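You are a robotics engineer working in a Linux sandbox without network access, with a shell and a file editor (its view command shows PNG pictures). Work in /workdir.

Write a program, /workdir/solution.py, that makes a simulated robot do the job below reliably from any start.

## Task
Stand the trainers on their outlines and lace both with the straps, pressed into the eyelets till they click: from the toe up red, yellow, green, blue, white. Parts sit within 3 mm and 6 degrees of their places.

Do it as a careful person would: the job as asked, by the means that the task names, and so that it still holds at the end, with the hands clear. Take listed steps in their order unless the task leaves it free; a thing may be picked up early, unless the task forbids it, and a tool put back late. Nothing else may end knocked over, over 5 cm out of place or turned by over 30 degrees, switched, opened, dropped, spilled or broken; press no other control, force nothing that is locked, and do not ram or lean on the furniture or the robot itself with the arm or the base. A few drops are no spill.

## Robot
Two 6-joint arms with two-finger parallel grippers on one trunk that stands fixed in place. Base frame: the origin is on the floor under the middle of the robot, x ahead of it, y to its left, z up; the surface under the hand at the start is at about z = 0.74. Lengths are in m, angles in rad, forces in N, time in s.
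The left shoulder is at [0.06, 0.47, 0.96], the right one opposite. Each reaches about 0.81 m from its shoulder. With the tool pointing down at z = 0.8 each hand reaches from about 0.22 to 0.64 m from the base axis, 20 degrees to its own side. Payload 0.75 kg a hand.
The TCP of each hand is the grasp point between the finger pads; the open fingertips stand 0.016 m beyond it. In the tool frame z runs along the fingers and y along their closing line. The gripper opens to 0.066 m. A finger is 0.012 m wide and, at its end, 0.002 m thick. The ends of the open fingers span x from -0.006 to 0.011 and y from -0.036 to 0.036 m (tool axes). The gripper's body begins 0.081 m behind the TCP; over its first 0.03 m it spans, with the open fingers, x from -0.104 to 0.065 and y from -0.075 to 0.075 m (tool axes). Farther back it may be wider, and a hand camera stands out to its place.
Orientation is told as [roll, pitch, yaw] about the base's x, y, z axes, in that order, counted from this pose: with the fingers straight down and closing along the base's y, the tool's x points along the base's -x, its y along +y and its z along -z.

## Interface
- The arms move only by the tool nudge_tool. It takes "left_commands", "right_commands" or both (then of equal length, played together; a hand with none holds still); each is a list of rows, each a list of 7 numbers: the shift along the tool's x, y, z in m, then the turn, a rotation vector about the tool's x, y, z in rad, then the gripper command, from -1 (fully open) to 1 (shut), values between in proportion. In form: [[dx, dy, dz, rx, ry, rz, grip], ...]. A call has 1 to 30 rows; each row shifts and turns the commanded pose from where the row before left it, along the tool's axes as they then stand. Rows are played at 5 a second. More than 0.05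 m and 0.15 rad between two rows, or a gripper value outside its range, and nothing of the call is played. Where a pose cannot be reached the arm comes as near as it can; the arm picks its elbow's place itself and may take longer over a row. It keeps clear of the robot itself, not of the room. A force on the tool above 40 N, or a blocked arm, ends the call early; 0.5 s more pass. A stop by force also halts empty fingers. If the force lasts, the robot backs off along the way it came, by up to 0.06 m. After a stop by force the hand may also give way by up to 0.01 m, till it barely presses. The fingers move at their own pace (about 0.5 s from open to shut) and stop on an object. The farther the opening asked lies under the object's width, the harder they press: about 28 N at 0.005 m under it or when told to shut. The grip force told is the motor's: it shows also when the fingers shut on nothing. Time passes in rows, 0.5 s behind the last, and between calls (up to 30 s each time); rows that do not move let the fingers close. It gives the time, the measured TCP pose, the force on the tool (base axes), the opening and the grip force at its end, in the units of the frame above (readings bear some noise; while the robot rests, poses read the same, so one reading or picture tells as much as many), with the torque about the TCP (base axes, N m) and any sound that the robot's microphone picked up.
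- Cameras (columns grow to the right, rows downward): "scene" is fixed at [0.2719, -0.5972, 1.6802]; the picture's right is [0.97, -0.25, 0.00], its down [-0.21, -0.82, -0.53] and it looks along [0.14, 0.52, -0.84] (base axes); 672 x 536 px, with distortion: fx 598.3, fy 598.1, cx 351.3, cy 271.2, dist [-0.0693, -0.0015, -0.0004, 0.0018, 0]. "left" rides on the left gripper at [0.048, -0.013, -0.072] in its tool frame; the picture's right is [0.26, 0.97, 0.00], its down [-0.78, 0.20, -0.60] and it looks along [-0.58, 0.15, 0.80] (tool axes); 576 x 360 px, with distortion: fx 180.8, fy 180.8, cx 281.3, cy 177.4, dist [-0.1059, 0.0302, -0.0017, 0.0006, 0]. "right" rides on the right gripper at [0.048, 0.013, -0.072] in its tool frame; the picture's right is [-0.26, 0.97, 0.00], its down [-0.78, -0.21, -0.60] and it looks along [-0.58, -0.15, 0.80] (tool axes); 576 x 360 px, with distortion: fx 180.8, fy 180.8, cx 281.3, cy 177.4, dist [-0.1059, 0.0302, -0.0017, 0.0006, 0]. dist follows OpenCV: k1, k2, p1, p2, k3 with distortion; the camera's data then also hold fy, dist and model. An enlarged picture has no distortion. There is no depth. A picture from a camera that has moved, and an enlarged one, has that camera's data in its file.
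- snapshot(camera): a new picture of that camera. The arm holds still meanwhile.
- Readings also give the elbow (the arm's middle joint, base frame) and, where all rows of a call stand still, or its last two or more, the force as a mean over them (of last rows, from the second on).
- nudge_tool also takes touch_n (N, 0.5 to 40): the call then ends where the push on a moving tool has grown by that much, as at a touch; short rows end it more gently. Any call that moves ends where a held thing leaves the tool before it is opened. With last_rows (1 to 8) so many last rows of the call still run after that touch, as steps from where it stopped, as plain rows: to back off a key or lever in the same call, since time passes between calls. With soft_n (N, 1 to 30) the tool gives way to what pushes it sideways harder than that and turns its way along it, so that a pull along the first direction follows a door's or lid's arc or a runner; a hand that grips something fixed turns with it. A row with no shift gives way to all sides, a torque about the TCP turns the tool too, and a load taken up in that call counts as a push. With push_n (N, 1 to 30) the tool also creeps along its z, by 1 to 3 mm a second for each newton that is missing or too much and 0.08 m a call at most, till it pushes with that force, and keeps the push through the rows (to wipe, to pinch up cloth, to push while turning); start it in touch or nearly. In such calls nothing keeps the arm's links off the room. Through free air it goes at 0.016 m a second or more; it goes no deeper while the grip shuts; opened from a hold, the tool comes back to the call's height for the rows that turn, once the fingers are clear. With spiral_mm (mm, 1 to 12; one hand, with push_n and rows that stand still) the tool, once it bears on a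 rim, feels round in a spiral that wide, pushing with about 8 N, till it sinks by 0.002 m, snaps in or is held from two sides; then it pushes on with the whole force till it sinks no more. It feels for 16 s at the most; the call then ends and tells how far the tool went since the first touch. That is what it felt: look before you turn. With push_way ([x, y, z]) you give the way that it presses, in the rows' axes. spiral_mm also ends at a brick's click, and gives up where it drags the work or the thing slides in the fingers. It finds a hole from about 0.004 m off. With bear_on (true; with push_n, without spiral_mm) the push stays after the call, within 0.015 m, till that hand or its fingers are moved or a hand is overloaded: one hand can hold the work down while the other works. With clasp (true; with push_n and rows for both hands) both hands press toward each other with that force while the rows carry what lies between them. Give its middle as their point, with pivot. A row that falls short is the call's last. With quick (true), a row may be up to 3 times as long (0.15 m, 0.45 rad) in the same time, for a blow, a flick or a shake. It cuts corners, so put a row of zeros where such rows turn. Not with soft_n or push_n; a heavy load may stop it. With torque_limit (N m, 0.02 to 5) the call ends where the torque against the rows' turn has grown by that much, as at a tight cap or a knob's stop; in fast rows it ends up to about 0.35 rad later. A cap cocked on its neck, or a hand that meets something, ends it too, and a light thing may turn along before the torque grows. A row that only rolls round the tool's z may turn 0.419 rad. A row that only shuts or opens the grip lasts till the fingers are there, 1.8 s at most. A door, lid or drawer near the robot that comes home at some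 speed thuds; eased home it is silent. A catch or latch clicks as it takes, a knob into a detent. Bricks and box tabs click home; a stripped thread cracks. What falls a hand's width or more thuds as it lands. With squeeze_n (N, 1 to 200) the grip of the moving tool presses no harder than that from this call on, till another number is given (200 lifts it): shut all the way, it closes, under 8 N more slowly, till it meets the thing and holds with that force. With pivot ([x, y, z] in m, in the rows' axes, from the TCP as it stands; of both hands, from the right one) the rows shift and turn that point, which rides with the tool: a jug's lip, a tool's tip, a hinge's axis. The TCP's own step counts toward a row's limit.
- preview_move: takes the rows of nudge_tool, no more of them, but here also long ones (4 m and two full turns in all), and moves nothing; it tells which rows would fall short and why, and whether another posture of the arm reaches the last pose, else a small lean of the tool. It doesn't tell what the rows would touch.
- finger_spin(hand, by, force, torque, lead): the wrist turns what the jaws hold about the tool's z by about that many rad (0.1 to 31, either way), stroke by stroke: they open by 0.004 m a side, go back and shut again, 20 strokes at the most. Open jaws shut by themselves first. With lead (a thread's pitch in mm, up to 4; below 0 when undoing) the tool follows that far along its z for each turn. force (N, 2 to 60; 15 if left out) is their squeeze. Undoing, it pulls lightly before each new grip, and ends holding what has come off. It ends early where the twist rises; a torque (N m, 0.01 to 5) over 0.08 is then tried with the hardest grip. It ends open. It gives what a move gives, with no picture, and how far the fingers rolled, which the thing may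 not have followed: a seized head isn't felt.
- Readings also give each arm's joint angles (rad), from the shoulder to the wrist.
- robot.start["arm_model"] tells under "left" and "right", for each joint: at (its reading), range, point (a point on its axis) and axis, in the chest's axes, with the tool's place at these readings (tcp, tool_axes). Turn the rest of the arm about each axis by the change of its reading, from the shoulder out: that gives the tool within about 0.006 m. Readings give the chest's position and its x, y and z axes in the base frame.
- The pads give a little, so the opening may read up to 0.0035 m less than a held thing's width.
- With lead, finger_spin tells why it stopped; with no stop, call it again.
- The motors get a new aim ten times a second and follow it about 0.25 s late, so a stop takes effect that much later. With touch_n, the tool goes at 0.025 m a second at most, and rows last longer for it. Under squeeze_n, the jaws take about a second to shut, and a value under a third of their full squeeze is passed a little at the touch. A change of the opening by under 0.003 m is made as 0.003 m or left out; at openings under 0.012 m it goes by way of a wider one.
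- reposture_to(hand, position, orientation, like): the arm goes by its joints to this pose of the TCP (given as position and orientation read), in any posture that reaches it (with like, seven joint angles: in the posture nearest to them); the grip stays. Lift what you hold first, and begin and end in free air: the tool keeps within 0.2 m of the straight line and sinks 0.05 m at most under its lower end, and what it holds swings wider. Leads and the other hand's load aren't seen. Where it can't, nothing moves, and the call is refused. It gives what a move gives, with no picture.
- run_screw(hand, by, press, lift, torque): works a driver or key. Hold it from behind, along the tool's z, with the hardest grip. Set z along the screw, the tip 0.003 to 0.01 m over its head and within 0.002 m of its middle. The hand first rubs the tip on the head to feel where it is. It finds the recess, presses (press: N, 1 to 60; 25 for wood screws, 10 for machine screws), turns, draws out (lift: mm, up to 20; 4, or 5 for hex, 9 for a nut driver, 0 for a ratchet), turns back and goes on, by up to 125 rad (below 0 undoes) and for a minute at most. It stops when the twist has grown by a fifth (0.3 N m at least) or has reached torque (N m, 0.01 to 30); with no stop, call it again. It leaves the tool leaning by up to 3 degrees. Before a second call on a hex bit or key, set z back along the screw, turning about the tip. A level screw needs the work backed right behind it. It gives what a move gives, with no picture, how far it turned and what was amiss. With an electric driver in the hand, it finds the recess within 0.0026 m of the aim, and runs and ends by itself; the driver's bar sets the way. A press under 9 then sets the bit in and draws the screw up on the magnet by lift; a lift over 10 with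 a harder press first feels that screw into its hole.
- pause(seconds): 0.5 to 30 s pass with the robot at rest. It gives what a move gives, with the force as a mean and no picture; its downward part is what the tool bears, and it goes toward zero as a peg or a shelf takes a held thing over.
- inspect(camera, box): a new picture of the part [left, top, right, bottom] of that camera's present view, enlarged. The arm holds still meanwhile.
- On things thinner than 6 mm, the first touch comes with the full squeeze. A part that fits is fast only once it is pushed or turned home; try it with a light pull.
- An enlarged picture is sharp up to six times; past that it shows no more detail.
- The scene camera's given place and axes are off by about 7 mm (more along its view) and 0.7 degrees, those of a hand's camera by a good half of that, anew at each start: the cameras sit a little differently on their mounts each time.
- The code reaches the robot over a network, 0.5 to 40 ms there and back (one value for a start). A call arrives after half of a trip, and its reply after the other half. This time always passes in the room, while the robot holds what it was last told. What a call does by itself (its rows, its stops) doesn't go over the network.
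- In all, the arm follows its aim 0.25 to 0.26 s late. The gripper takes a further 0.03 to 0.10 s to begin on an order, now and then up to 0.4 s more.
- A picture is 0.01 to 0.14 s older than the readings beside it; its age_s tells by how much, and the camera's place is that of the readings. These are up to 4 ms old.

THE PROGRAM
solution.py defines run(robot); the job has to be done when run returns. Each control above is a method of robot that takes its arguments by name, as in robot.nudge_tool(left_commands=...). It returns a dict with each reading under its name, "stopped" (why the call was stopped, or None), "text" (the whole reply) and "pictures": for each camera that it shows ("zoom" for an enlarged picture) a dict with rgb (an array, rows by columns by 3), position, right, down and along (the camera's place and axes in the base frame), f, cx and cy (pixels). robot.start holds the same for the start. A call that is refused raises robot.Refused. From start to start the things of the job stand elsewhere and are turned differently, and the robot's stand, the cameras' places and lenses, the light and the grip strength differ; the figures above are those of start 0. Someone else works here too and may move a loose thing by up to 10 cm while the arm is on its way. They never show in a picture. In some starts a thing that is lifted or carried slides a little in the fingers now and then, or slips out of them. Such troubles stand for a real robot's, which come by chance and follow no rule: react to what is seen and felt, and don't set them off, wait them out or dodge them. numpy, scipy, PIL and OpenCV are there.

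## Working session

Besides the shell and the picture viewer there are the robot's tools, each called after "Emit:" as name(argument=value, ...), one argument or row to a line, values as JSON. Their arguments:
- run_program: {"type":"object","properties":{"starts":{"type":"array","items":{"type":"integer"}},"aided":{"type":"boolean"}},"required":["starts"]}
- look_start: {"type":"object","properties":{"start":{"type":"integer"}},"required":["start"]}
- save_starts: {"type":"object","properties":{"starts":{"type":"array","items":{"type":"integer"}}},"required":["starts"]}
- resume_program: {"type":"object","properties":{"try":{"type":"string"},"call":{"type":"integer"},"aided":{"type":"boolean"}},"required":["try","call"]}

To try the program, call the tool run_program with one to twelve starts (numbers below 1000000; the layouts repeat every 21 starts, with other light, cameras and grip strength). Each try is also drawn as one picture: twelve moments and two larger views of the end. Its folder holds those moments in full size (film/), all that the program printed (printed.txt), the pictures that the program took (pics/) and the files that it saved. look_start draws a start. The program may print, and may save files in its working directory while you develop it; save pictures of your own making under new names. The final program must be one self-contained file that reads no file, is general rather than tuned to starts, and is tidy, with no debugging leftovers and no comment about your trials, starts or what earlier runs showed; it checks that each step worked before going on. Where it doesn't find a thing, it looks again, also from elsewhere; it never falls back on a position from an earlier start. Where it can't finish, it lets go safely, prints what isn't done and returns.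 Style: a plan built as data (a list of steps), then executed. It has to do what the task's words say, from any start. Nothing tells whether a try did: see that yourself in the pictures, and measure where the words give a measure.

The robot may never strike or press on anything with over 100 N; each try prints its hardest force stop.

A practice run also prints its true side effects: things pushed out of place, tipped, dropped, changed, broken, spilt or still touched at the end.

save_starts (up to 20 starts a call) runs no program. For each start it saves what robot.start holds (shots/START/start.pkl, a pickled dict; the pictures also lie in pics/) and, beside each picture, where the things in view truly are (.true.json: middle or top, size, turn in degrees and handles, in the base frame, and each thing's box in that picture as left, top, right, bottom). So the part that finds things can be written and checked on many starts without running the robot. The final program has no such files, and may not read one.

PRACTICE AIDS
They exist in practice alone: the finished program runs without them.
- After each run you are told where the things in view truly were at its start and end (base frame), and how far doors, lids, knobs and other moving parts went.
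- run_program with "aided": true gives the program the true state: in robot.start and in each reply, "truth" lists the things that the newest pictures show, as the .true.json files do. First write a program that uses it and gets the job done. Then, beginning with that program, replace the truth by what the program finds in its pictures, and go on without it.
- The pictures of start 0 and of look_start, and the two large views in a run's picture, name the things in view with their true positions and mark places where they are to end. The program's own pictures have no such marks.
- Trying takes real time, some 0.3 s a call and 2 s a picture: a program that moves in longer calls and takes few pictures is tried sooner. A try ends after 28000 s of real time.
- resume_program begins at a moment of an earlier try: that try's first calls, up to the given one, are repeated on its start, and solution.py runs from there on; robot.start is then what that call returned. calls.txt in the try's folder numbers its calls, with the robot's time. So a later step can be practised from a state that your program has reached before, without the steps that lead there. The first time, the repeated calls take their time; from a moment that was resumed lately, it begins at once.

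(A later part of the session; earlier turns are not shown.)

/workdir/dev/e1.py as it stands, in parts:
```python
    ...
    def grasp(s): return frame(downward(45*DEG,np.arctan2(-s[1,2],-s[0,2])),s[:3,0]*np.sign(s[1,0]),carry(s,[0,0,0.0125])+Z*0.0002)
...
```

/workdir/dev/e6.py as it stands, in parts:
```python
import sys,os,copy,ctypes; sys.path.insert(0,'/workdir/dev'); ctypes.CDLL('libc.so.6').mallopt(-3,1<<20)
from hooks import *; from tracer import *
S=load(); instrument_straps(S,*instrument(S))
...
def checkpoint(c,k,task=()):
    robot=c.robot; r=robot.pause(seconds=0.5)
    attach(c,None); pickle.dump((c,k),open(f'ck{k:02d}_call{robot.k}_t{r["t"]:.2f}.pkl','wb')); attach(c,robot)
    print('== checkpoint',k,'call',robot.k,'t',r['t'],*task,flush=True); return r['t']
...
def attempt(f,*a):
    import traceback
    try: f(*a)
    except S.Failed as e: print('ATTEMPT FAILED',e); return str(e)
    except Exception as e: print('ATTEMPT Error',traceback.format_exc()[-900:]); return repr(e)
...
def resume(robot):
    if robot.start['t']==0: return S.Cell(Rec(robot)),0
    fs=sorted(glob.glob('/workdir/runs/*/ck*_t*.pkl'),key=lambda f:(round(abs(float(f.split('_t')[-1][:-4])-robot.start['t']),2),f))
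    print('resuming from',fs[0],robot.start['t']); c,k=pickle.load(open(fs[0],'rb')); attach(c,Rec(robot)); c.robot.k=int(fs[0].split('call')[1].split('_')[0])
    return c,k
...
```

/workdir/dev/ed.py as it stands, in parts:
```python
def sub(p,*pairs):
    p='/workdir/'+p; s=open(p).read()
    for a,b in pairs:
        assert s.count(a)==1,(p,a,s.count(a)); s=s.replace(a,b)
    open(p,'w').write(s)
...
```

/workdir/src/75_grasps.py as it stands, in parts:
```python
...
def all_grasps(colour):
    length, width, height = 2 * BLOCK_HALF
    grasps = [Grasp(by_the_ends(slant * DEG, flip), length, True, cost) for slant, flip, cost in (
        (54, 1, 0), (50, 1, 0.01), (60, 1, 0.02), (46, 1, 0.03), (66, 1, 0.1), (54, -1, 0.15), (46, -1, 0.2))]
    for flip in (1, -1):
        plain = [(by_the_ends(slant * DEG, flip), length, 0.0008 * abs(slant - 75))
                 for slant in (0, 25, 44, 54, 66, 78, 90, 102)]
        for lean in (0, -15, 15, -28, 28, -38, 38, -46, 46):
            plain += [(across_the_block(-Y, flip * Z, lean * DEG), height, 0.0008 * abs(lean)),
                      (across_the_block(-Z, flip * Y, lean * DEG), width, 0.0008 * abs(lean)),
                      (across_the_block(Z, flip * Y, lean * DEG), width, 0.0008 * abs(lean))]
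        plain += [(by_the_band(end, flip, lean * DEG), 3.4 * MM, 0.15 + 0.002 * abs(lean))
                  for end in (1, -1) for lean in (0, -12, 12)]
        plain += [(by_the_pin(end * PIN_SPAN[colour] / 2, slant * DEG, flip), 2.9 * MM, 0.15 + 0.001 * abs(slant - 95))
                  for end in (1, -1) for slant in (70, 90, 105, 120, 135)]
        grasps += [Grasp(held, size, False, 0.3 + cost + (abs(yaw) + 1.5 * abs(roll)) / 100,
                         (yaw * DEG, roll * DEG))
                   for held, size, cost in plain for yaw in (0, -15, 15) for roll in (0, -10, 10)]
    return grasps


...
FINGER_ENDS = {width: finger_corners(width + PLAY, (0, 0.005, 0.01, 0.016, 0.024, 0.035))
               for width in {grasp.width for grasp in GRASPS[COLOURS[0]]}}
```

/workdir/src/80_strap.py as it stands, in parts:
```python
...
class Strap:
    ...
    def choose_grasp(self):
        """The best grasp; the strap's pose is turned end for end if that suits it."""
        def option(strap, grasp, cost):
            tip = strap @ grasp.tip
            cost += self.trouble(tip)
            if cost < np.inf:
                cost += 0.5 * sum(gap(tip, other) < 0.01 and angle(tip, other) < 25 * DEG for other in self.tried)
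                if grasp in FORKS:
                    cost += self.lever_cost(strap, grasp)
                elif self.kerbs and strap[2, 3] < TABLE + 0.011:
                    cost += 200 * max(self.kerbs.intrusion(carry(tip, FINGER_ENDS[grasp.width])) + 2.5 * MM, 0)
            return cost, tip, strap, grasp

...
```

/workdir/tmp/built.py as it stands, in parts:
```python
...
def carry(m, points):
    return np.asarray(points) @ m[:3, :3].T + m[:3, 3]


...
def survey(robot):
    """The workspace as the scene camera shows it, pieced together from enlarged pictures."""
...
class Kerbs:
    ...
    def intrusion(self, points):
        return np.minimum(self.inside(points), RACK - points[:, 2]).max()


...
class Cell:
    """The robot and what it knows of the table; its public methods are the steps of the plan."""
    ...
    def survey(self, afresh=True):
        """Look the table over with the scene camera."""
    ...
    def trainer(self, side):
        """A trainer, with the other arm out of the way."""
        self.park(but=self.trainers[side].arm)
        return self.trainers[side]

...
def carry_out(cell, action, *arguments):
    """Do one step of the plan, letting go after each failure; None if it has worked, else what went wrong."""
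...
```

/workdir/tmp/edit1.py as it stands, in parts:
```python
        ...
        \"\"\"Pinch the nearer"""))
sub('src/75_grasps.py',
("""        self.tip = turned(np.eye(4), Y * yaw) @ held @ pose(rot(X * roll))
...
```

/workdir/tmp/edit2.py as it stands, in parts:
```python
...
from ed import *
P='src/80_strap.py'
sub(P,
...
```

```bash
cd /workdir; python3 - <<'E'
import sys; sys.path.insert(0,'/workdir/dev')
from ed import *
sub('src/80_strap.py',("""                    cost += 200 * max(self.kerbs.intrusion(carry(tip, FINGER_ENDS[grasp.width])) + 2.5 * MM, 0)
""","""                    intrusion = self.kerbs.intrusion(carry(tip, FINGER_ENDS[grasp.width]))
                    cost += np.interp(intrusion / MM, [-2.5, 1.5, 14], [0, 0.8, 25])
"""))
sub('src/75_grasps.py',("(70, 90, 105, 120, 135)","(60, 70, 90, 105, 120, 135)"))
E
python3 tmp/choose2.py 035_start22 12 | head -6
cat > dev/e20.py <<'E'
from e6 import *
JOBS={1:[('right','green'),('left','white')],4:[('left','blue'),('right','white')],5:[('left','blue'),('right','white')],12:[('left','blue'),('right','white')],
8:[('right','blue'),('left','white')],13:[('left','red'),('right','green'),('left','white')],3:[('left','blue'),('right','white'),('left','white')],15:[('left','red'),('right','white'),('left','white')]}
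class Many(list):
    def __len__(s): return 4
@guarded
def run(robot):
    c,k=resume(robot); n=int(os.getcwd().split('start')[-1])%21; t=robot.start['t']
    if k<7:
        for task in S.PLAN[:7]: S.carry_out(c,*task)
        t=checkpoint(c,7)
    S.Cell.has_popped=lambda c:False
    for i,(side,col) in enumerate(JOBS[n]):
        if k>=8+i: continue
        tr=c.trainer(side); LIMIT[0]=t+220
        if col=='white': tr.laced=Many(tr.laced)
        try: print('RESULT',side,col,attempt(c.straps[side,col].lace))
        except Stop: print('RESULT too long'); break
        t=checkpoint(c,8+i)
    LIMIT[0]=1e9; c.survey()
E
cat > solution.py <<'E'
import sys; sys.path.insert(0,'/workdir/dev'); import e20
def run(robot): e20.run(robot)
E
```

```text
1.72 S-pin slant60 lean0 flip1 askew22 x27 trouble 0.93 strain 0.00 kerb -5.5 hand 0.59 n 10
1.76 S-pin slant60 lean0 flip1 askew15 x27 trouble 1.13 strain 0.00 kerb -5.4 hand 0.74 n 11
1.83 S-pin slant60 lean0 flip-1 askew10 x27 trouble 1.20 strain 0.00 kerb -8.6 hand 0.93 n 11
1.84 S-pin slant60 lean0 flip1 askew10 x27 trouble 1.20 strain 0.00 kerb -7.6 hand 0.69 n 10
2.39 S-pin slant60 lean0 flip-1 askew22 x27 trouble 1.60 strain 0.00 kerb -7.4 hand 1.49 n 13
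2.89 S-pin slant60 lean0 flip1 askew13 x27 trouble 2.10 strain 0.00 kerb -6.1 hand 1.20 n 14
```

Emit:
run_program(
  starts=[1,4,5,12,8,13,3,15],
)

```text
start 1: the program ran to its end; ended at 351 s after 320 calls; force stops 7, the hardest at 45 N; side effects: none; picture: runs/058_start1/film.png
truly, at the start (base frame, m): washed left trainer middle [0.539, -0.234, 0.801], turned 87.0 degrees; washed right trainer middle [0.557, 0.178, 0.801], turned 85.0 degrees; red lace strap middle [0.387, -0.376, 0.744], turned 69.0 degrees; yellow lace strap middle [0.7, -0.358, 0.744], turned -69.0 degrees; green lace strap middle [0.445, -0.363, 0.757], turned -90.0 degrees; blue lace strap middle [0.315, -0.248, 0.744], turned -134.0 degrees; white lace strap middle [0.355, -0.094, 0.744], turned 69.0 degrees; red lace strap middle [0.35, 0.267, 0.744], turned -56.0 degrees; yellow lace strap middle [0.332, 0.149, 0.744], turned -149.0 degrees; green lace strap middle [0.509, 0.356, 0.744], turned -2.0 degrees; blue lace strap middle [0.631, 0.4, 0.744], turned 39.0 degrees; white lace strap middle [0.663, 0.298, 0.744], turned -22.0 degrees; tongue of the washed left trainer middle [0.54, -0.236, 0.828], turned to -0.0 degrees (shut 0.0, open 50.0); tongue of the washed right trainer middle [0.559, 0.179, 0.828], turned to -0.0 degrees (shut 0.0, open 50.0); pleated air filter middle [0.435, -0.53, 0.75], turned -90.0 degrees; cartridge cap middle [0.6, -0.457, 0.753], turned -90.0 degrees
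truly, at the end (base frame, m): washed left trainer middle [0.558, -0.099, 0.813], turned 90.0 degrees; washed right trainer middle [0.561, 0.039, 0.813], turned 90.0 degrees; red lace strap middle [0.387, -0.376, 0.744], turned 69.0 degrees; yellow lace strap middle [0.7, -0.358, 0.744], turned -69.0 degrees; green lace strap middle [0.445, -0.363, 0.757], turned -90.0 degrees; blue lace strap middle [0.315, -0.248, 0.744], turned -134.0 degrees; white lace strap middle [0.355, -0.094, 0.744], turned 69.0 degrees; red lace strap middle [0.35, 0.267, 0.744], turned -56.0 degrees; yellow lace strap middle [0.332, 0.149, 0.744], turned -149.0 degrees; green lace strap middle [0.509, 0.356, 0.744], turned -2.0 degrees; blue lace strap middle [0.631, 0.4, 0.744], turned 39.0 degrees; white lace strap middle [0.663, 0.298, 0.744], turned -22.0 degrees
truly, parts that move: tongue of the washed left trainer turns from 0 (shut) to 50 (open) degrees: -0 at the start, -0 to -0 on the way, -0 at the end; tongue of the washed right trainer turns from 0 (shut) to 50 (open) degrees: -0 at the start, -0 to -0 on the way, -0 at the end

start 4: the program ran to its end; ended at 288 s after 261 calls; force stops 0; side effects: none; picture: runs/058_start4/film.png
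truly, at the start (base frame, m): washed left trainer middle [0.56, -0.246, 0.801], turned 90.0 degrees; washed right trainer middle [0.573, 0.187, 0.801], turned 93.0 degrees; red lace strap middle [0.427, -0.386, 0.757], turned -22.0 degrees; yellow lace strap middle [0.282, -0.165, 0.744], turned 78.0 degrees; green lace strap middle [0.282, -0.275, 0.744], turned 24.0 degrees; blue lace strap middle [0.723, -0.373, 0.744], turned 47.0 degrees; white lace strap middle [0.41, -0.334, 0.744], turned 51.0 degrees; red lace strap middle [0.339, 0.174, 0.744], turned 175.0 degrees; yellow lace strap middle [0.363, 0.299, 0.744], turned 125.0 degrees; green lace strap middle [0.605, 0.303, 0.757], turned -90.0 degrees; blue lace strap middle [0.728, 0.288, 0.744], turned -9.0 degrees; white lace strap middle [0.621, 0.401, 0.744], turned -100.0 degrees; tongue of the washed left trainer middle [0.562, -0.248, 0.828], turned to -0.0 degrees (shut 0.0, open 50.0); tongue of the washed right trainer middle [0.575, 0.189, 0.828], turned to -0.0 degrees (shut 0.0, open 50.0); pleated air filter middle [0.435, -0.53, 0.75], turned -90.0 degrees; cartridge cap middle [0.6, -0.457, 0.753], turned -90.0 degrees
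truly, at the end (base frame, m): washed left trainer middle [0.558, -0.097, 0.813], turned 89.0 degrees; washed right trainer middle [0.559, 0.037, 0.813], turned 91.0 degrees; red lace strap middle [0.427, -0.386, 0.757], turned -22.0 degrees; yellow lace strap middle [0.282, -0.165, 0.744], turned 78.0 degrees; green lace strap middle [0.282, -0.275, 0.744], turned 24.0 degrees; blue lace strap middle [0.572, -0.1, 0.863], turned 89.0 degrees; white lace strap middle [0.41, -0.334, 0.744], turned 51.0 degrees; red lace strap middle [0.339, 0.174, 0.744], turned 175.0 degrees; yellow lace strap middle [0.363, 0.299, 0.744], turned 125.0 degrees; green lace strap middle [0.605, 0.303, 0.757], turned -90.0 degrees; blue lace strap middle [0.728, 0.288, 0.744], turned -9.0 degrees; white lace strap middle [0.589, 0.04, 0.87], turned 92.0 degrees
truly, parts that move: tongue of the washed left trainer turns from 0 (shut) to 50 (open) degrees: -0 at the start, -0 to -0 on the way, -0 at the end; tongue of the washed right trainer turns from 0 (shut) to 50 (open) degrees: -0 at the start, -0 to -0 on the way, -0 at the end

start 5: the program ran to its end; ended at 355 s after 314 calls; force stops 18, the hardest at 44 N; side effects: none; picture: runs/058_start5/film.png
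truly, at the start (base frame, m): washed left trainer middle [0.592, -0.227, 0.801], turned 90.0 degrees; washed right trainer middle [0.588, 0.183, 0.801], turned 90.0 degrees; red lace strap middle [0.68, -0.34, 0.744], turned -115.0 degrees; yellow lace strap middle [0.605, -0.363, 0.757], turned -90.0 degrees; green lace strap middle [0.385, -0.236, 0.744], turned -45.0 degrees; blue lace strap middle [0.512, -0.359, 0.758], turned -96.0 degrees; white lace strap middle [0.485, -0.363, 0.757], turned -90.0 degrees; yellow lace strap middle [0.388, 0.356, 0.744], turned -154.0 degrees; green lace strap middle [0.623, 0.379, 0.744], turned -180.0 degrees; blue lace strap middle [0.352, 0.25, 0.744], turned 124.0 degrees; white lace strap middle [0.525, 0.303, 0.757], turned -90.0 degrees; tongue of the washed left trainer middle [0.593, -0.229, 0.828], turned to -0.0 degrees (shut 0.0, open 50.0); cartridge cap middle [0.6, -0.457, 0.753], turned -90.0 degrees; pleated air filter middle [0.435, -0.53, 0.75], turned -90.0 degrees; filter grille middle [0.518, -0.53, 0.747], turned -90.0 degrees; shoe nozzle middle [0.613, -0.534, 0.774], turned -110.0 degrees
truly, at the end (base frame, m): washed left trainer middle [0.559, -0.096, 0.813], turned 90.0 degrees; washed right trainer middle [0.558, 0.037, 0.813], turned 90.0 degrees; red lace strap middle [0.68, -0.34, 0.744], turned -115.0 degrees; yellow lace strap middle [0.605, -0.363, 0.757], turned -90.0 degrees; green lace strap middle [0.385, -0.236, 0.744], turned -45.0 degrees; blue lace strap middle [0.535, -0.358, 0.762], turned -106.0 degrees; white lace strap middle [0.484, -0.363, 0.757], turned -90.0 degrees; red lace strap middle [0.666, 0.317, 0.744], turned -172.0 degrees; yellow lace strap middle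 [0.388, 0.356, 0.744], turned -154.0 degrees; green lace strap middle [0.623, 0.379, 0.744], turned -180.0 degrees; blue lace strap middle [0.352, 0.25, 0.744], turned 124.0 degrees; white lace strap middle [0.525, 0.303, 0.757], turned -90.0 degrees; filter grille middle [0.518, -0.53, 0.747], turned -90.0 degrees; pleated air filter middle [0.435, -0.53, 0.75], turned -90.0 degrees; cartridge cap middle [0.6, -0.457, 0.753], turned -90.0 degrees; shoe nozzle middle [0.613, -0.534, 0.774], turned -110.0 degrees
truly, parts that move: tongue of the washed left trainer turns from 0 (shut) to 50 (open) degrees: -0 at the start, -0 to -0 on the way, -0 at the end; tongue of the washed right trainer turns from 0 (shut) to 50 (open) degrees: -0 at the start, -0 to -0 on the way, -0 at the end

start 12: the program ran to its end; ended at 352 s after 329 calls; force stops 1, the hardest at 40 N; side effects: none; picture: runs/058_start12/film.png
truly, at the start (base frame, m): washed left trainer middle [0.445, -0.228, 0.801], turned 89.0 degrees; washed right trainer middle [0.596, 0.17, 0.801], turned 88.0 degrees; red lace strap middle [0.667, -0.349, 0.744], turned -110.0 degrees; yellow lace strap middle [0.328, -0.353, 0.744], turned 84.0 degrees; green lace strap middle [0.322, -0.022, 0.744], turned 117.0 degrees; blue lace strap middle [0.573, -0.32, 0.757], turned -23.0 degrees; white lace strap middle [0.681, -0.203, 0.744], turned -100.0 degrees; red lace strap middle [0.565, 0.303, 0.757], turned -90.0 degrees; yellow lace strap middle [0.697, 0.283, 0.744], turned 114.0 degrees; green lace strap middle [0.316, 0.133, 0.744], turned 74.0 degrees; blue lace strap middle [0.485, 0.303, 0.757], turned -90.0 degrees; white lace strap middle [0.602, 0.416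, 0.744], turned 37.0 degrees; tongue of the washed left trainer middle [0.447, -0.23, 0.828], turned to -0.0 degrees (shut 0.0, open 50.0); tongue of the washed right trainer middle [0.597, 0.171, 0.828], turned to -0.0 degrees (shut 0.0, open 50.0); pleated air filter middle [0.435, -0.53, 0.75], turned -90.0 degrees; filter grille middle [0.518, -0.53, 0.747], turned -90.0 degrees
truly, at the end (base frame, m): washed left trainer middle [0.561, -0.097, 0.813], turned 90.0 degrees; washed right trainer middle [0.559, 0.037, 0.813], turned 90.0 degrees; red lace strap middle [0.667, -0.349, 0.744], turned -110.0 degrees; yellow lace strap middle [0.328, -0.353, 0.744], turned 84.0 degrees; green lace strap middle [0.322, -0.022, 0.744], turned 117.0 degrees; blue lace strap middle [0.575, -0.099, 0.863], turned 90.0 degrees; white lace strap middle [0.681, -0.203, 0.744], turned -100.0 degrees; red lace strap middle [0.565, 0.303, 0.757], turned -90.0 degrees; yellow lace strap middle [0.697, 0.283, 0.744], turned 114.0 degrees; green lace strap middle [0.316, 0.133, 0.744], turned 74.0 degrees; blue lace strap middle [0.485, 0.303, 0.757], turned -90.0 degrees; white lace strap middle [0.589, 0.039, 0.87], turned 89.0 degrees
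truly, parts that move: tongue of the washed left trainer turns from 0 (shut) to 50 (open) degrees: -0 at the start, -0 to -0 on the way, -0 at the end; tongue of the washed right trainer turns from 0 (shut) to 50 (open) degrees: -0 at the start, -0 to -0 on the way, -0 at the end

start 8: the program ran to its end; ended at 370 s after 350 calls; force stops 2, the hardest at 40 N; side effects: none; picture: runs/058_start8/film.png
truly, at the start (base frame, m): washed left trainer middle [0.575, -0.244, 0.801], turned 93.0 degrees; washed right trainer middle [0.56, 0.186, 0.801], turned 90.0 degrees; yellow lace strap middle [0.605, -0.363, 0.757], turned -90.0 degrees; green lace strap middle [0.445, -0.363, 0.757], turned -90.0 degrees; blue lace strap middle [0.295, -0.263, 0.744], turned 7.0 degrees; white lace strap middle [0.332, -0.173, 0.744], turned 120.0 degrees; red lace strap middle [0.302, 0.11, 0.744], turned -96.0 degrees; yellow lace strap middle [0.351, 0.099, 0.744], turned -88.0 degrees; green lace strap middle [0.68, 0.296, 0.744], turned -154.0 degrees; blue lace strap middle [0.469, 0.275, 0.757], turned -172.0 degrees; white lace strap middle [0.325, 0.299, 0.744], turned 130.0 degrees; tongue of the washed right trainer middle [0.562, 0.187, 0.828], turned to -0.0 degrees (shut 0.0, open 50.0); tongue of the washed left trainer middle [0.577, -0.246, 0.828], turned to -0.0 degrees (shut 0.0, open 50.0); blue foam bottle middle [0.53, 0.415, 0.793], turned -90.0 degrees
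truly, at the end (base frame, m): washed left trainer middle [0.56, -0.098, 0.813], turned 90.0 degrees; washed right trainer middle [0.559, 0.037, 0.813], turned 90.0 degrees; red lace strap middle [0.716, -0.356, 0.744], turned 4.0 degrees; yellow lace strap middle [0.605, -0.363, 0.757], turned -90.0 degrees; green lace strap middle [0.445, -0.363, 0.757], turned -90.0 degrees; blue lace strap middle [0.295, -0.263, 0.744], turned 7.0 degrees; white lace strap middle [0.59, -0.1, 0.87], turned 88.0 degrees; red lace strap middle [0.302, 0.11, 0.744], turned -96.0 degrees; yellow lace strap middle [0.351, 0.099, 0.744], turned -88.0 degrees; green lace strap middle [0.68, 0.296, 0.744], turned -154.0 degrees; blue lace strap middle [0.573, 0.039, 0.863], turned 91.0 degrees; white lace strap middle [0.325, 0.299, 0.744], turned 130.0 degrees
truly, parts that move: tongue of the washed right trainer turns from 0 (shut) to 50 (open) degrees: -0 at the start, -0 to -0 on the way, -0 at the end; tongue of the washed left trainer turns from 0 (shut) to 50 (open) degrees: -0 at the start, -0 to -0 on the way, -0 at the end

start 13: the program ran to its end; ended at 422 s after 371 calls; force stops 1, the hardest at 40 N; side effects: none; picture: runs/058_start13/film.png
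truly, at the start (base frame, m): washed left trainer middle [0.49, -0.237, 0.801], turned 92.0 degrees; washed right trainer middle [0.577, 0.185, 0.801], turned 91.0 degrees; red lace strap middle [0.71, -0.379, 0.744], turned 106.0 degrees; yellow lace strap middle [0.694, -0.251, 0.744], turned 13.0 degrees; green lace strap middle [0.445, -0.363, 0.757], turned -90.0 degrees; blue lace strap middle [0.268, -0.323, 0.744], turned 149.0 degrees; white lace strap middle [0.363, -0.42, 0.744], turned -26.0 degrees; red lace strap middle [0.683, 0.286, 0.744], turned 17.0 degrees; yellow lace strap middle [0.34, 0.289, 0.744], turned -122.0 degrees; green lace strap middle [0.613, 0.414, 0.744], turned 143.0 degrees; blue lace strap middle [0.343, 0.122, 0.744], turned -135.0 degrees; white lace strap middle [0.5, 0.349, 0.755], turned -30.0 degrees; tongue of the washed left trainer middle [0.492, -0.239, 0.828], turned to -0.0 degrees (shut 0.0, open 50.0); tongue of the washed right trainer middle [0.579, 0.186, 0.828], turned to -0.0 degrees (shut 0.0, open 50.0); pleated air filter middle [0.435, -0.53, 0.75], turned -90.0 degrees; cartridge cap middle [0.6, -0.457, 0.753], turned -90.0 degrees
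truly, at the end (base frame, m): washed left trainer middle [0.56, -0.096, 0.813], turned 89.0 degrees; washed right trainer middle [0.559, 0.039, 0.813], turned 90.0 degrees; red lace strap middle [0.526, -0.097, 0.836], turned 88.0 degrees; yellow lace strap middle [0.694, -0.251, 0.744], turned 13.0 degrees; green lace strap middle [0.445, -0.363, 0.757], turned -90.0 degrees; blue lace strap middle [0.268, -0.323, 0.744], turned 149.0 degrees; white lace strap middle [0.59, -0.099, 0.87], turned 87.0 degrees; red lace strap middle [0.683, 0.286, 0.744], turned 17.0 degrees; yellow lace strap middle [0.34, 0.289, 0.744], turned -122.0 degrees; green lace strap middle [0.557, 0.041, 0.854], turned 91.0 degrees; blue lace strap middle [0.343, 0.122, 0.744], turned -135.0 degrees; white lace strap middle [0.5, 0.349, 0.755], turned -30.0 degrees
truly, parts that move: tongue of the washed left trainer turns from 0 (shut) to 50 (open) degrees: -0 at the start, -0 to -0 on the way, -0 at the end; tongue of the washed right trainer turns from 0 (shut) to 50 (open) degrees: -0 at the start, -0 to -0 on the way, -0 at the end

start 3: the program ran to its end; ended at 414 s after 370 calls; force stops 0; side effects: none; picture: runs/058_start3/film.png
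truly, at the start (base frame, m): washed left trainer middle [0.524, -0.239, 0.801], turned 90.0 degrees; washed right trainer middle [0.557, 0.175, 0.801], turned 89.0 degrees; red lace strap middle [0.525, -0.363, 0.757], turned -90.0 degrees; yellow lace strap middle [0.605, -0.363, 0.757], turned -90.0 degrees; green lace strap middle [0.445, -0.363, 0.757], turned -90.0 degrees; blue lace strap middle [0.754, -0.291, 0.744], turned -87.0 degrees; white lace strap middle [0.354, -0.347, 0.744], turned 105.0 degrees; red lace strap middle [0.669, 0.289, 0.744], turned 88.0 degrees; yellow lace strap middle [0.394, 0.285, 0.744], turned 110.0 degrees; green lace strap middle [0.605, 0.303, 0.757], turned -90.0 degrees; blue lace strap middle [0.323, 0.226, 0.744], turned -124.0 degrees; white lace strap middle [0.632, 0.399, 0.744], turned 156.0 degrees; tongue of the washed left trainer middle [0.525, -0.241, 0.828], turned to -0.0 degrees (shut 0.0, open 50.0); tongue of the washed right trainer middle [0.559, 0.176, 0.828], turned to -0.0 degrees (shut 0.0, open 50.0); cartridge cap middle [0.6, -0.457, 0.753], turned -90.0 degrees; pleated air filter middle [0.435, -0.53, 0.75], turned -90.0 degrees
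truly, at the end (base frame, m): washed left trainer middle [0.561, -0.097, 0.813], turned 91.0 degrees; washed right trainer middle [0.558, 0.038, 0.813], turned 91.0 degrees; red lace strap middle [0.525, -0.363, 0.757], turned -90.0 degrees; yellow lace strap middle [0.605, -0.363, 0.757], turned -90.0 degrees; green lace strap middle [0.445, -0.363, 0.757], turned -90.0 degrees; blue lace strap middle [0.575, -0.099, 0.863], turned -89.0 degrees; white lace strap middle [0.591, -0.099, 0.87], turned 91.0 degrees; red lace strap middle [0.669, 0.289, 0.744], turned 88.0 degrees; yellow lace strap middle [0.394, 0.285, 0.744], turned 110.0 degrees; green lace strap middle [0.605, 0.303, 0.757], turned -90.0 degrees; blue lace strap middle [0.323, 0.226, 0.744], turned -124.0 degrees; white lace strap middle [0.588, 0.04, 0.87], turned 91.0 degrees
truly, parts that move: tongue of the washed left trainer turns from 0 (shut) to 50 (open) degrees: -0 at the start, -0 to -0 on the way, -0 at the end; tongue of the washed right trainer turns from 0 (shut) to 50 (open) degrees: -0 at the start, -0 to -0 on the way, -0 at the end

start 15: the program ran to its end; ended at 357 s after 338 calls; force stops 0; side effects: none; picture: runs/058_start15/film.png
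truly, at the start (base frame, m): washed left trainer middle [0.577, -0.229, 0.801], turned 96.0 degrees; washed right trainer middle [0.562, 0.177, 0.801], turned 90.0 degrees; red lace strap middle [0.754, -0.36, 0.744], turned -131.0 degrees; yellow lace strap middle [0.637, -0.358, 0.744], turned -88.0 degrees; green lace strap middle [0.296, -0.241, 0.744], turned 141.0 degrees; blue lace strap middle [0.565, -0.363, 0.757], turned -90.0 degrees; white lace strap middle [0.485, -0.363, 0.757], turned -90.0 degrees; red lace strap middle [0.593, 0.357, 0.744], turned -173.0 degrees; yellow lace strap middle [0.281, 0.265, 0.744], turned -7.0 degrees; green lace strap middle [0.684, 0.317, 0.744], turned 132.0 degrees; blue lace strap middle [0.319, 0.008, 0.744], turned 13.0 degrees; white lace strap middle [0.296, 0.189, 0.744], turned 130.0 degrees; tongue of the washed right trainer middle [0.563, 0.179, 0.828], turned to -0.0 degrees (shut 0.0, open 50.0); tongue of the washed left trainer middle [0.579, -0.231, 0.828], turned to -0.0 degrees (shut 0.0, open 50.0); pleated air filter middle [0.435, -0.53, 0.75], turned -90.0 degrees; cartridge cap middle [0.6, -0.457, 0.753], turned -90.0 degrees
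truly, at the end (base frame, m): washed left trainer middle [0.558, -0.099, 0.813], turned 90.0 degrees; washed right trainer middle [0.558, 0.037, 0.813], turned 91.0 degrees; red lace strap middle [0.524, -0.101, 0.836], turned 90.0 degrees; yellow lace strap middle [0.637, -0.358, 0.744], turned -88.0 degrees; green lace strap middle [0.296, -0.241, 0.744], turned 141.0 degrees; blue lace strap middle [0.565, -0.363, 0.757], turned -90.0 degrees; white lace strap middle [0.588, -0.101, 0.87], turned 90.0 degrees; red lace strap middle [0.593, 0.357, 0.744], turned -173.0 degrees; yellow lace strap middle [0.281, 0.265, 0.744], turned -7.0 degrees; green lace strap middle [0.684, 0.317, 0.744], turned 132.0 degrees; blue lace strap middle [0.319, 0.008, 0.744], turned 13.0 degrees; white lace strap middle [0.588, 0.04, 0.87], turned 91.0 degrees
truly, parts that move: tongue of the washed right trainer turns from 0 (shut) to 50 (open) degrees: -0 at the start, -0 to -0 on the way, -0 at the end; tongue of the washed left trainer turns from 0 (shut) to 50 (open) degrees: -0 at the start, -0 to -0 on the way, -0 at the end
```

```bash
cd /workdir; cat > tmp/lg.sh <<'E'
#!/bin/bash
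# lg.sh run from [to] [width]: condensed log
grep -v '^$' /workdir/runs/$1/printed.txt | sed -n "/checkpoint $2 /,/checkpoint ${3:-99} /p" | sed 's/  */ /g; s/\[ /[/g; s/ \]/]/g; s/the force on the tool passed its limit at \([0-9]*\) N (the readings\?/\1N/; s/stopped in row \([0-9]*\) ([a-z]* hand):/stop r\1/; s/; the commanded pose is now the//' | cut -c1-${4:-150}
E
chmod +x tmp/lg.sh; tmp/lg.sh 058_start1 7 | head -75; echo; tmp/lg.sh 058_start5 7 | grep -v "track True" | head -70
```

```text
== checkpoint 7 call 126 t 112.7
109s scene_hints green strap of the right trainer [[(0.522), (0.557)], [(0.387), (0.528)], [(0.737), (0.508)]]
119s confirm False sup 0.17/24 [0.529 0.498 0.744] yaw-160 up[-0.34 0.94 0.]
119s confirm False sup 0.36/27 [0.521 0.482 0.744] yaw-104 up[-0.97 0.24 0.]
119s confirm False sup 0.21/12 [0.488 0.677 0.754] yaw165 up[0. 0. 1.]
119s confirm False sup 0.12/8 [0.458 0.671 0.754] yaw38 up[0. 0. 1.]
119s seek_near False [0.522 0.557 0.754]
126s scene_hints green strap of the right trainer [[(0.522), (0.557)], [(0.387), (0.528)], [(0.737), (0.508)], [(0.468), (0.317)]]
136s confirm False sup 0.16/23 [0.528 0.499 0.744] yaw-160 up[-0.34 0.94 0.]
136s confirm False sup 0.25/15 [0.532 0.498 0.744] yaw-152 up[-0.47 0.88 0.]
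136s confirm False sup 0.09/6 [0.456 0.668 0.754] yaw45 up[0. 0. 1.]
136s confirm False sup 0.11/7 [0.474 0.702 0.744] yaw40 up[0.64 -0.77 0.]
136s seek_near False [0.522 0.557 0.754]
138s confirm False sup 0.05/9 [0.39 0.481 0.754] yaw128 up[0. 0. 1.]
138s confirm False sup 0.20/10 [0.48 0.669 0.744] yaw24 up[0.41 -0.91 0.]
138s confirm False sup 0.20/12 [0.395 0.495 0.754] yaw90 up[0. 0. 1.]
138s confirm False sup 0.15/6 [0.547 0.503 0.744] yaw-40 up[-0.64 -0.77 0.]
138s seek_near False [0.387 0.528 0.754]
141s confirm False sup 0.15/17 [0.746 0.532 0.754] yaw30 up[0. 0. 1.]
141s confirm False sup 0.15/8 [0.784 0.531 0.754] yaw38 up[0. 0. 1.]
141s confirm False sup 0.17/13 [0.739 0.406 0.744] yaw-32 up[-0.53 -0.85 0.]
141s confirm False sup 0.22/11 [0.747 0.535 0.754] yaw23 up[0. 0. 1.]
141s seek_near False [0.737 0.508 0.744]
144s seek_near False [0.663 0.206 0.74]
146s confirm False sup 0.26/12 [0.745 0.443 0.744] yaw-32 up[-0.53 -0.85 0.]
146s confirm False sup 0.21/10 [0.522 0.489 0.744] yaw-168 up[-0.21 0.98 0.]
146s seek_near False [0.624 0.376 0.74]
149s confirm True sup 0.94/166 [0.502 0.346 0.744] yaw-3 up[-0.05 -1. 0.03]
 grasp L-ends slant46 lean0 flip1 askew0 trouble 2.25 kerb 5.9 jams 0
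154s track True sup 0.85/246 [1.6 6.9 -49.] [-1.2 -1.9 -0.7]
155s track True sup 0.88/246 [-1.4 1.2 -28.2] [-0.7 -0.5 -0.3]
156s track True sup 0.85/241 [-0.8 1.2 -22.2] [-1. -0.1 0.1]
159s note left stop r1 43N F [2.6 -4.8 2.8]
160s pinch False w0.0
168s confirm True sup 0.98/170 [0.502 0.346 0.745] yaw-3 up[-0.05 -1. 0.02]
 grasp S-ends slant44 lean0 flip-1 askew0 trouble 3.42 kerb 4.5 jams 0
174s track False sup 0.06/14 [0.3 -0.4 -41.8] [0.7 -1.2 -0.2]
174s pinch False w25.9
179s confirm True sup 0.96/169 [0.501 0.346 0.745] yaw-3 up[-0.05 -1. 0.02]
 grasp S-ends slant44 lean0 flip-1 askew0 trouble 3.78 kerb 4.4 jams 0
186s track False sup 0.18/46 [-1.5 -3.4 -48.4] [0.8 -0.2 -0.6]
186s pinch False w25.9
191s confirm True sup 0.97/168 [0.502 0.346 0.744] yaw-3 up[-0.05 -1. 0.02]
 grasp L-ends slant50 lean0 flip1 askew0 trouble 2.59 kerb 4.7 jams 0
197s track True sup 0.88/251 [0.1 2.9 -48.6] [-1. -1.4 -0.5]
198s track True sup 0.86/245 [-0.7 1.1 -26.1] [-0.6 0.1 -0.2]
199s track True sup 0.90/260 [-0.3 1. -20.2] [-0.4 0.1 -0.3]
202s note left stop r1 44N F [5.3 -4.3 2.4]
203s pinch False w0.0
211s confirm True sup 0.97/168 [0.502 0.346 0.745] yaw-3 up[-0.05 -1. 0.03]
 grasp S-ends slant44 lean0 flip-1 askew0 trouble 3.68 kerb 4.3 jams 0
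217s track False sup 0.09/23 [-0.6 -0.1 -45.5] [0.5 -0.4 -0.]
217s pinch False w25.9
222s confirm True sup 0.98/170 [0.501 0.346 0.745] yaw-3 up[-0.05 -1. 0.02]
 grasp L-ends slant46 lean0 flip1 askew0 trouble 2.19 kerb 5.5 jams 0
228s track True sup 0.87/243 [0.1 2.2 -46.1] [-1. -1.3 -0.5]
229s track True sup 0.84/238 [-1. 1. -24.5] [-0.5 -0. 0.]
231s track True sup 0.87/244 [-1.2 1.2 -22.6] [-1.2 0.3 0.4]
232s track True sup 0.86/246 [-1.2 1.2 -22.6] [-1.6 -0.1 0.3]
234s note left stop r7 41N F [5. -6.1 1.6]
235s pinch False w0.0
242s confirm True sup 0.98/170 [0.502 0.347 0.744] yaw-3 up[-0.05 -1. 0.03]
 grasp L-ends slant46 lean0 flip1 askew0 trouble 2.39 kerb 5.8 jams 0
249s track True sup 0.86/245 [-1.9 -0.7 -40.7] [0. -1.7 -0.3]
250s track True sup 0.87/244 [0.1 -0.8 -23.] [0.1 -0.5 -0.2]
251s track True sup 0.88/252 [-0.3 -0.2 -21.5] [-0.5 -0.1 0.2]
254s note left stop r1 42N F [8.7 -6.4 -0.4]
255s pinch False w0.0
262s confirm True sup 0.98/169 [0.501 0.346 0.744] yaw-3 up[-0.05 -1. 0.02]
 grasp L-ends slant50 lean0 flip1 askew0 trouble 2.66 kerb 4.7 jams 0
268s track True sup 0.88/248 [-2.7 -0.3 -43.1] [-0.4 -1.4 -0.4]
269s track True sup 0.86/245 [-1.2 -0.6 -23.7] [-0.3 -0.2 0.1]
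271s track True sup 0.88/251 [-1.1 0.3 -20.8] [-0.8 0.1 0.5]
274s note left stop r1 42N F [8.5 -6.8 0.2]
275s pinch False w0.0

== checkpoint 7 call 125 t 110.7
107s scene_hints blue strap of the left trainer [[(0.507), (-0.362)], [(0.433), (-0.562)], [(0.398), (-0.52)]]
116s confirm True sup 0.98/129 [0.509 -0.364 0.754] yaw84 up[-0.01 0. 1.]
 grasp L-ends slant46 lean0 flip1 askew0 trouble 0.00 kerb -8.0 jams 0
127s pinch True w15.0
128s note right stop r3 40N F [-2.2 -1.1 2.1]
128s ease 30 -> 2.5
128s lift False w15.0
135s confirm True sup 0.98/130 [0.509 -0.364 0.754] yaw84 up[-0.04 0. 1.]
 grasp S-fork slant0 lean-0 flip1 askew0 trouble 0.00 kerb -2.1 jams 1
146s pinch True w8.0
148s note right stop r6 40N F [4.4 -0.5 5.8]
148s ease 33 -> 3.2
148s lift False w8.0
151s ease 25 -> 29.7
156s confirm True sup 0.96/128 [0.509 -0.364 0.755] yaw83 up[-0.01 0. 1.]
 grasp S-fork slant0 lean-0 flip1 askew0 trouble 0.00 kerb -3.0 jams 2
167s pinch True w7.8
174s note right stop r2 40N F [2. 1.7 -5.]
178s note right stop r2 43N F [2.2 1.4 -2.]
183s note right stop r2 40N F [0.6 0. 0.6]
184s note right stop r2 40N F [2.2 -0.2 5.3]
185s note right stop r2 40N F [0.7 -0.3 -1.9]
193s lever None w8.0
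195s note right stop r6 40N F [9.2 1.9 1.]
195s ease 36 -> 4.1
196s note right stop r6 40N F [-1.8 -1.2 -3.1]
196s ease 36 -> 8.0
198s note right stop r5 the held thing left the tool F [3.8 0.7 0.8]
198s ease 36 -> 31.7
198s lift False w0.0
202s ease 24 -> 28.3
206s confirm True sup 0.94/130 [0.514 -0.364 0.757] yaw83 up[0.15 -0. 0.99]
 grasp S-fork slant0 lean-0 flip1 askew0 trouble 0.00 kerb -3.7 jams 3
217s pinch True w8.0
223s note right stop r2 40N F [-4. 1. -2.3]
224s note right stop r2 40N F [0.9 0.2 3.3]
226s note right stop r2 40N F [-3.1 0.4 1.]
237s lever None w8.5
239s note right stop r5 44N F [-1.5 -0.2 0.8]
239s ease 39 -> 1.7
239s lift False w8.0
242s ease 23 -> 27.2
247s confirm True sup 0.85/128 [0.519 -0.364 0.758] yaw84 up[0.41 -0. 0.91]
 grasp S-fork slant0 lean-0 flip-1 askew0 trouble 0.00 kerb -3.4 jams 4
258s pinch True w7.8
260s note right stop r2 40N F [-7.3 -1.9 -0.4]
267s note right stop r2 40N F [-5.4 -0.3 1.4]
271s note right stop r2 40N F [-10.7 -0.5 -2.3]
276s lever None w8.7
278s note right stop r7 40N F [-0.4 -1.2 0.8]
278s ease 42 -> 5.8
280s note right stop r7 40N F [1.9 -0.1 -2.]
280s ease 42 -> 10.3
282s note right stop r7 the held thing left the tool F [-10.7 -0.7 -1.2]
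282s ease 42 -> 41.9
282s lift False w0.0
285s ease 21 -> 28.8
285s is_free False [0.516 -0.379 0.915] yaw-167 up[-0. 0. -1.]
285s is_free False [0.501 -0.383 0.915] yaw-167 up[0.08 0.02 -1.]
285s is_free False [0.486 -0.386 0.915] yaw-167 up[0.17 0.04 -0.98]
285s is_free False [0.469 -0.39 0.915] yaw-167 up[0.25 0.06 -0.97]
285s is_free False [0.451 -0.394 0.915] yaw-167 up[0.33 0.08 -0.94]
285s is_free False [0.432 -0.399 0.915] yaw-167 up[0.41 0.1 -0.91]
285s is_free False [0.411 -0.404 0.915] yaw-167 up[0.49 0.11 -0.87]
285s is_free False [0.386 -0.41 0.915] yaw-167 up[0.56 0.13 -0.82]
285s is_free False [0.357 -0.417 0.915] yaw-167 up[0.63 0.15 -0.77]
285s seek_near False [0.518 -0.363 0.74]
291s scene_hints blue strap of the left trainer [[(0.499), (-0.356)], [(0.394), (-0.529)], [(0.422), (-0.571)]]
299s confirm True sup 0.94/127 [0.498 -0.361 0.761] yaw63 up[0.19 0. 0.98]
```

```bash
cd /workdir; wc -l src/*.py; cat solution.py
```

```text
  105 src/10_geometry.py
  176 src/20_shapes.py
  270 src/30_vision.py
  342 src/40_arm.py
   46 src/50_calibration.py
  171 src/60_spotting.py
  187 src/70_trainer.py
   88 src/75_grasps.py
  440 src/80_strap.py
  148 src/90_main.py
 1973 total
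import sys; sys.path.insert(0,'/workdir/dev'); import e20
def run(robot): e20.run(robot)
```

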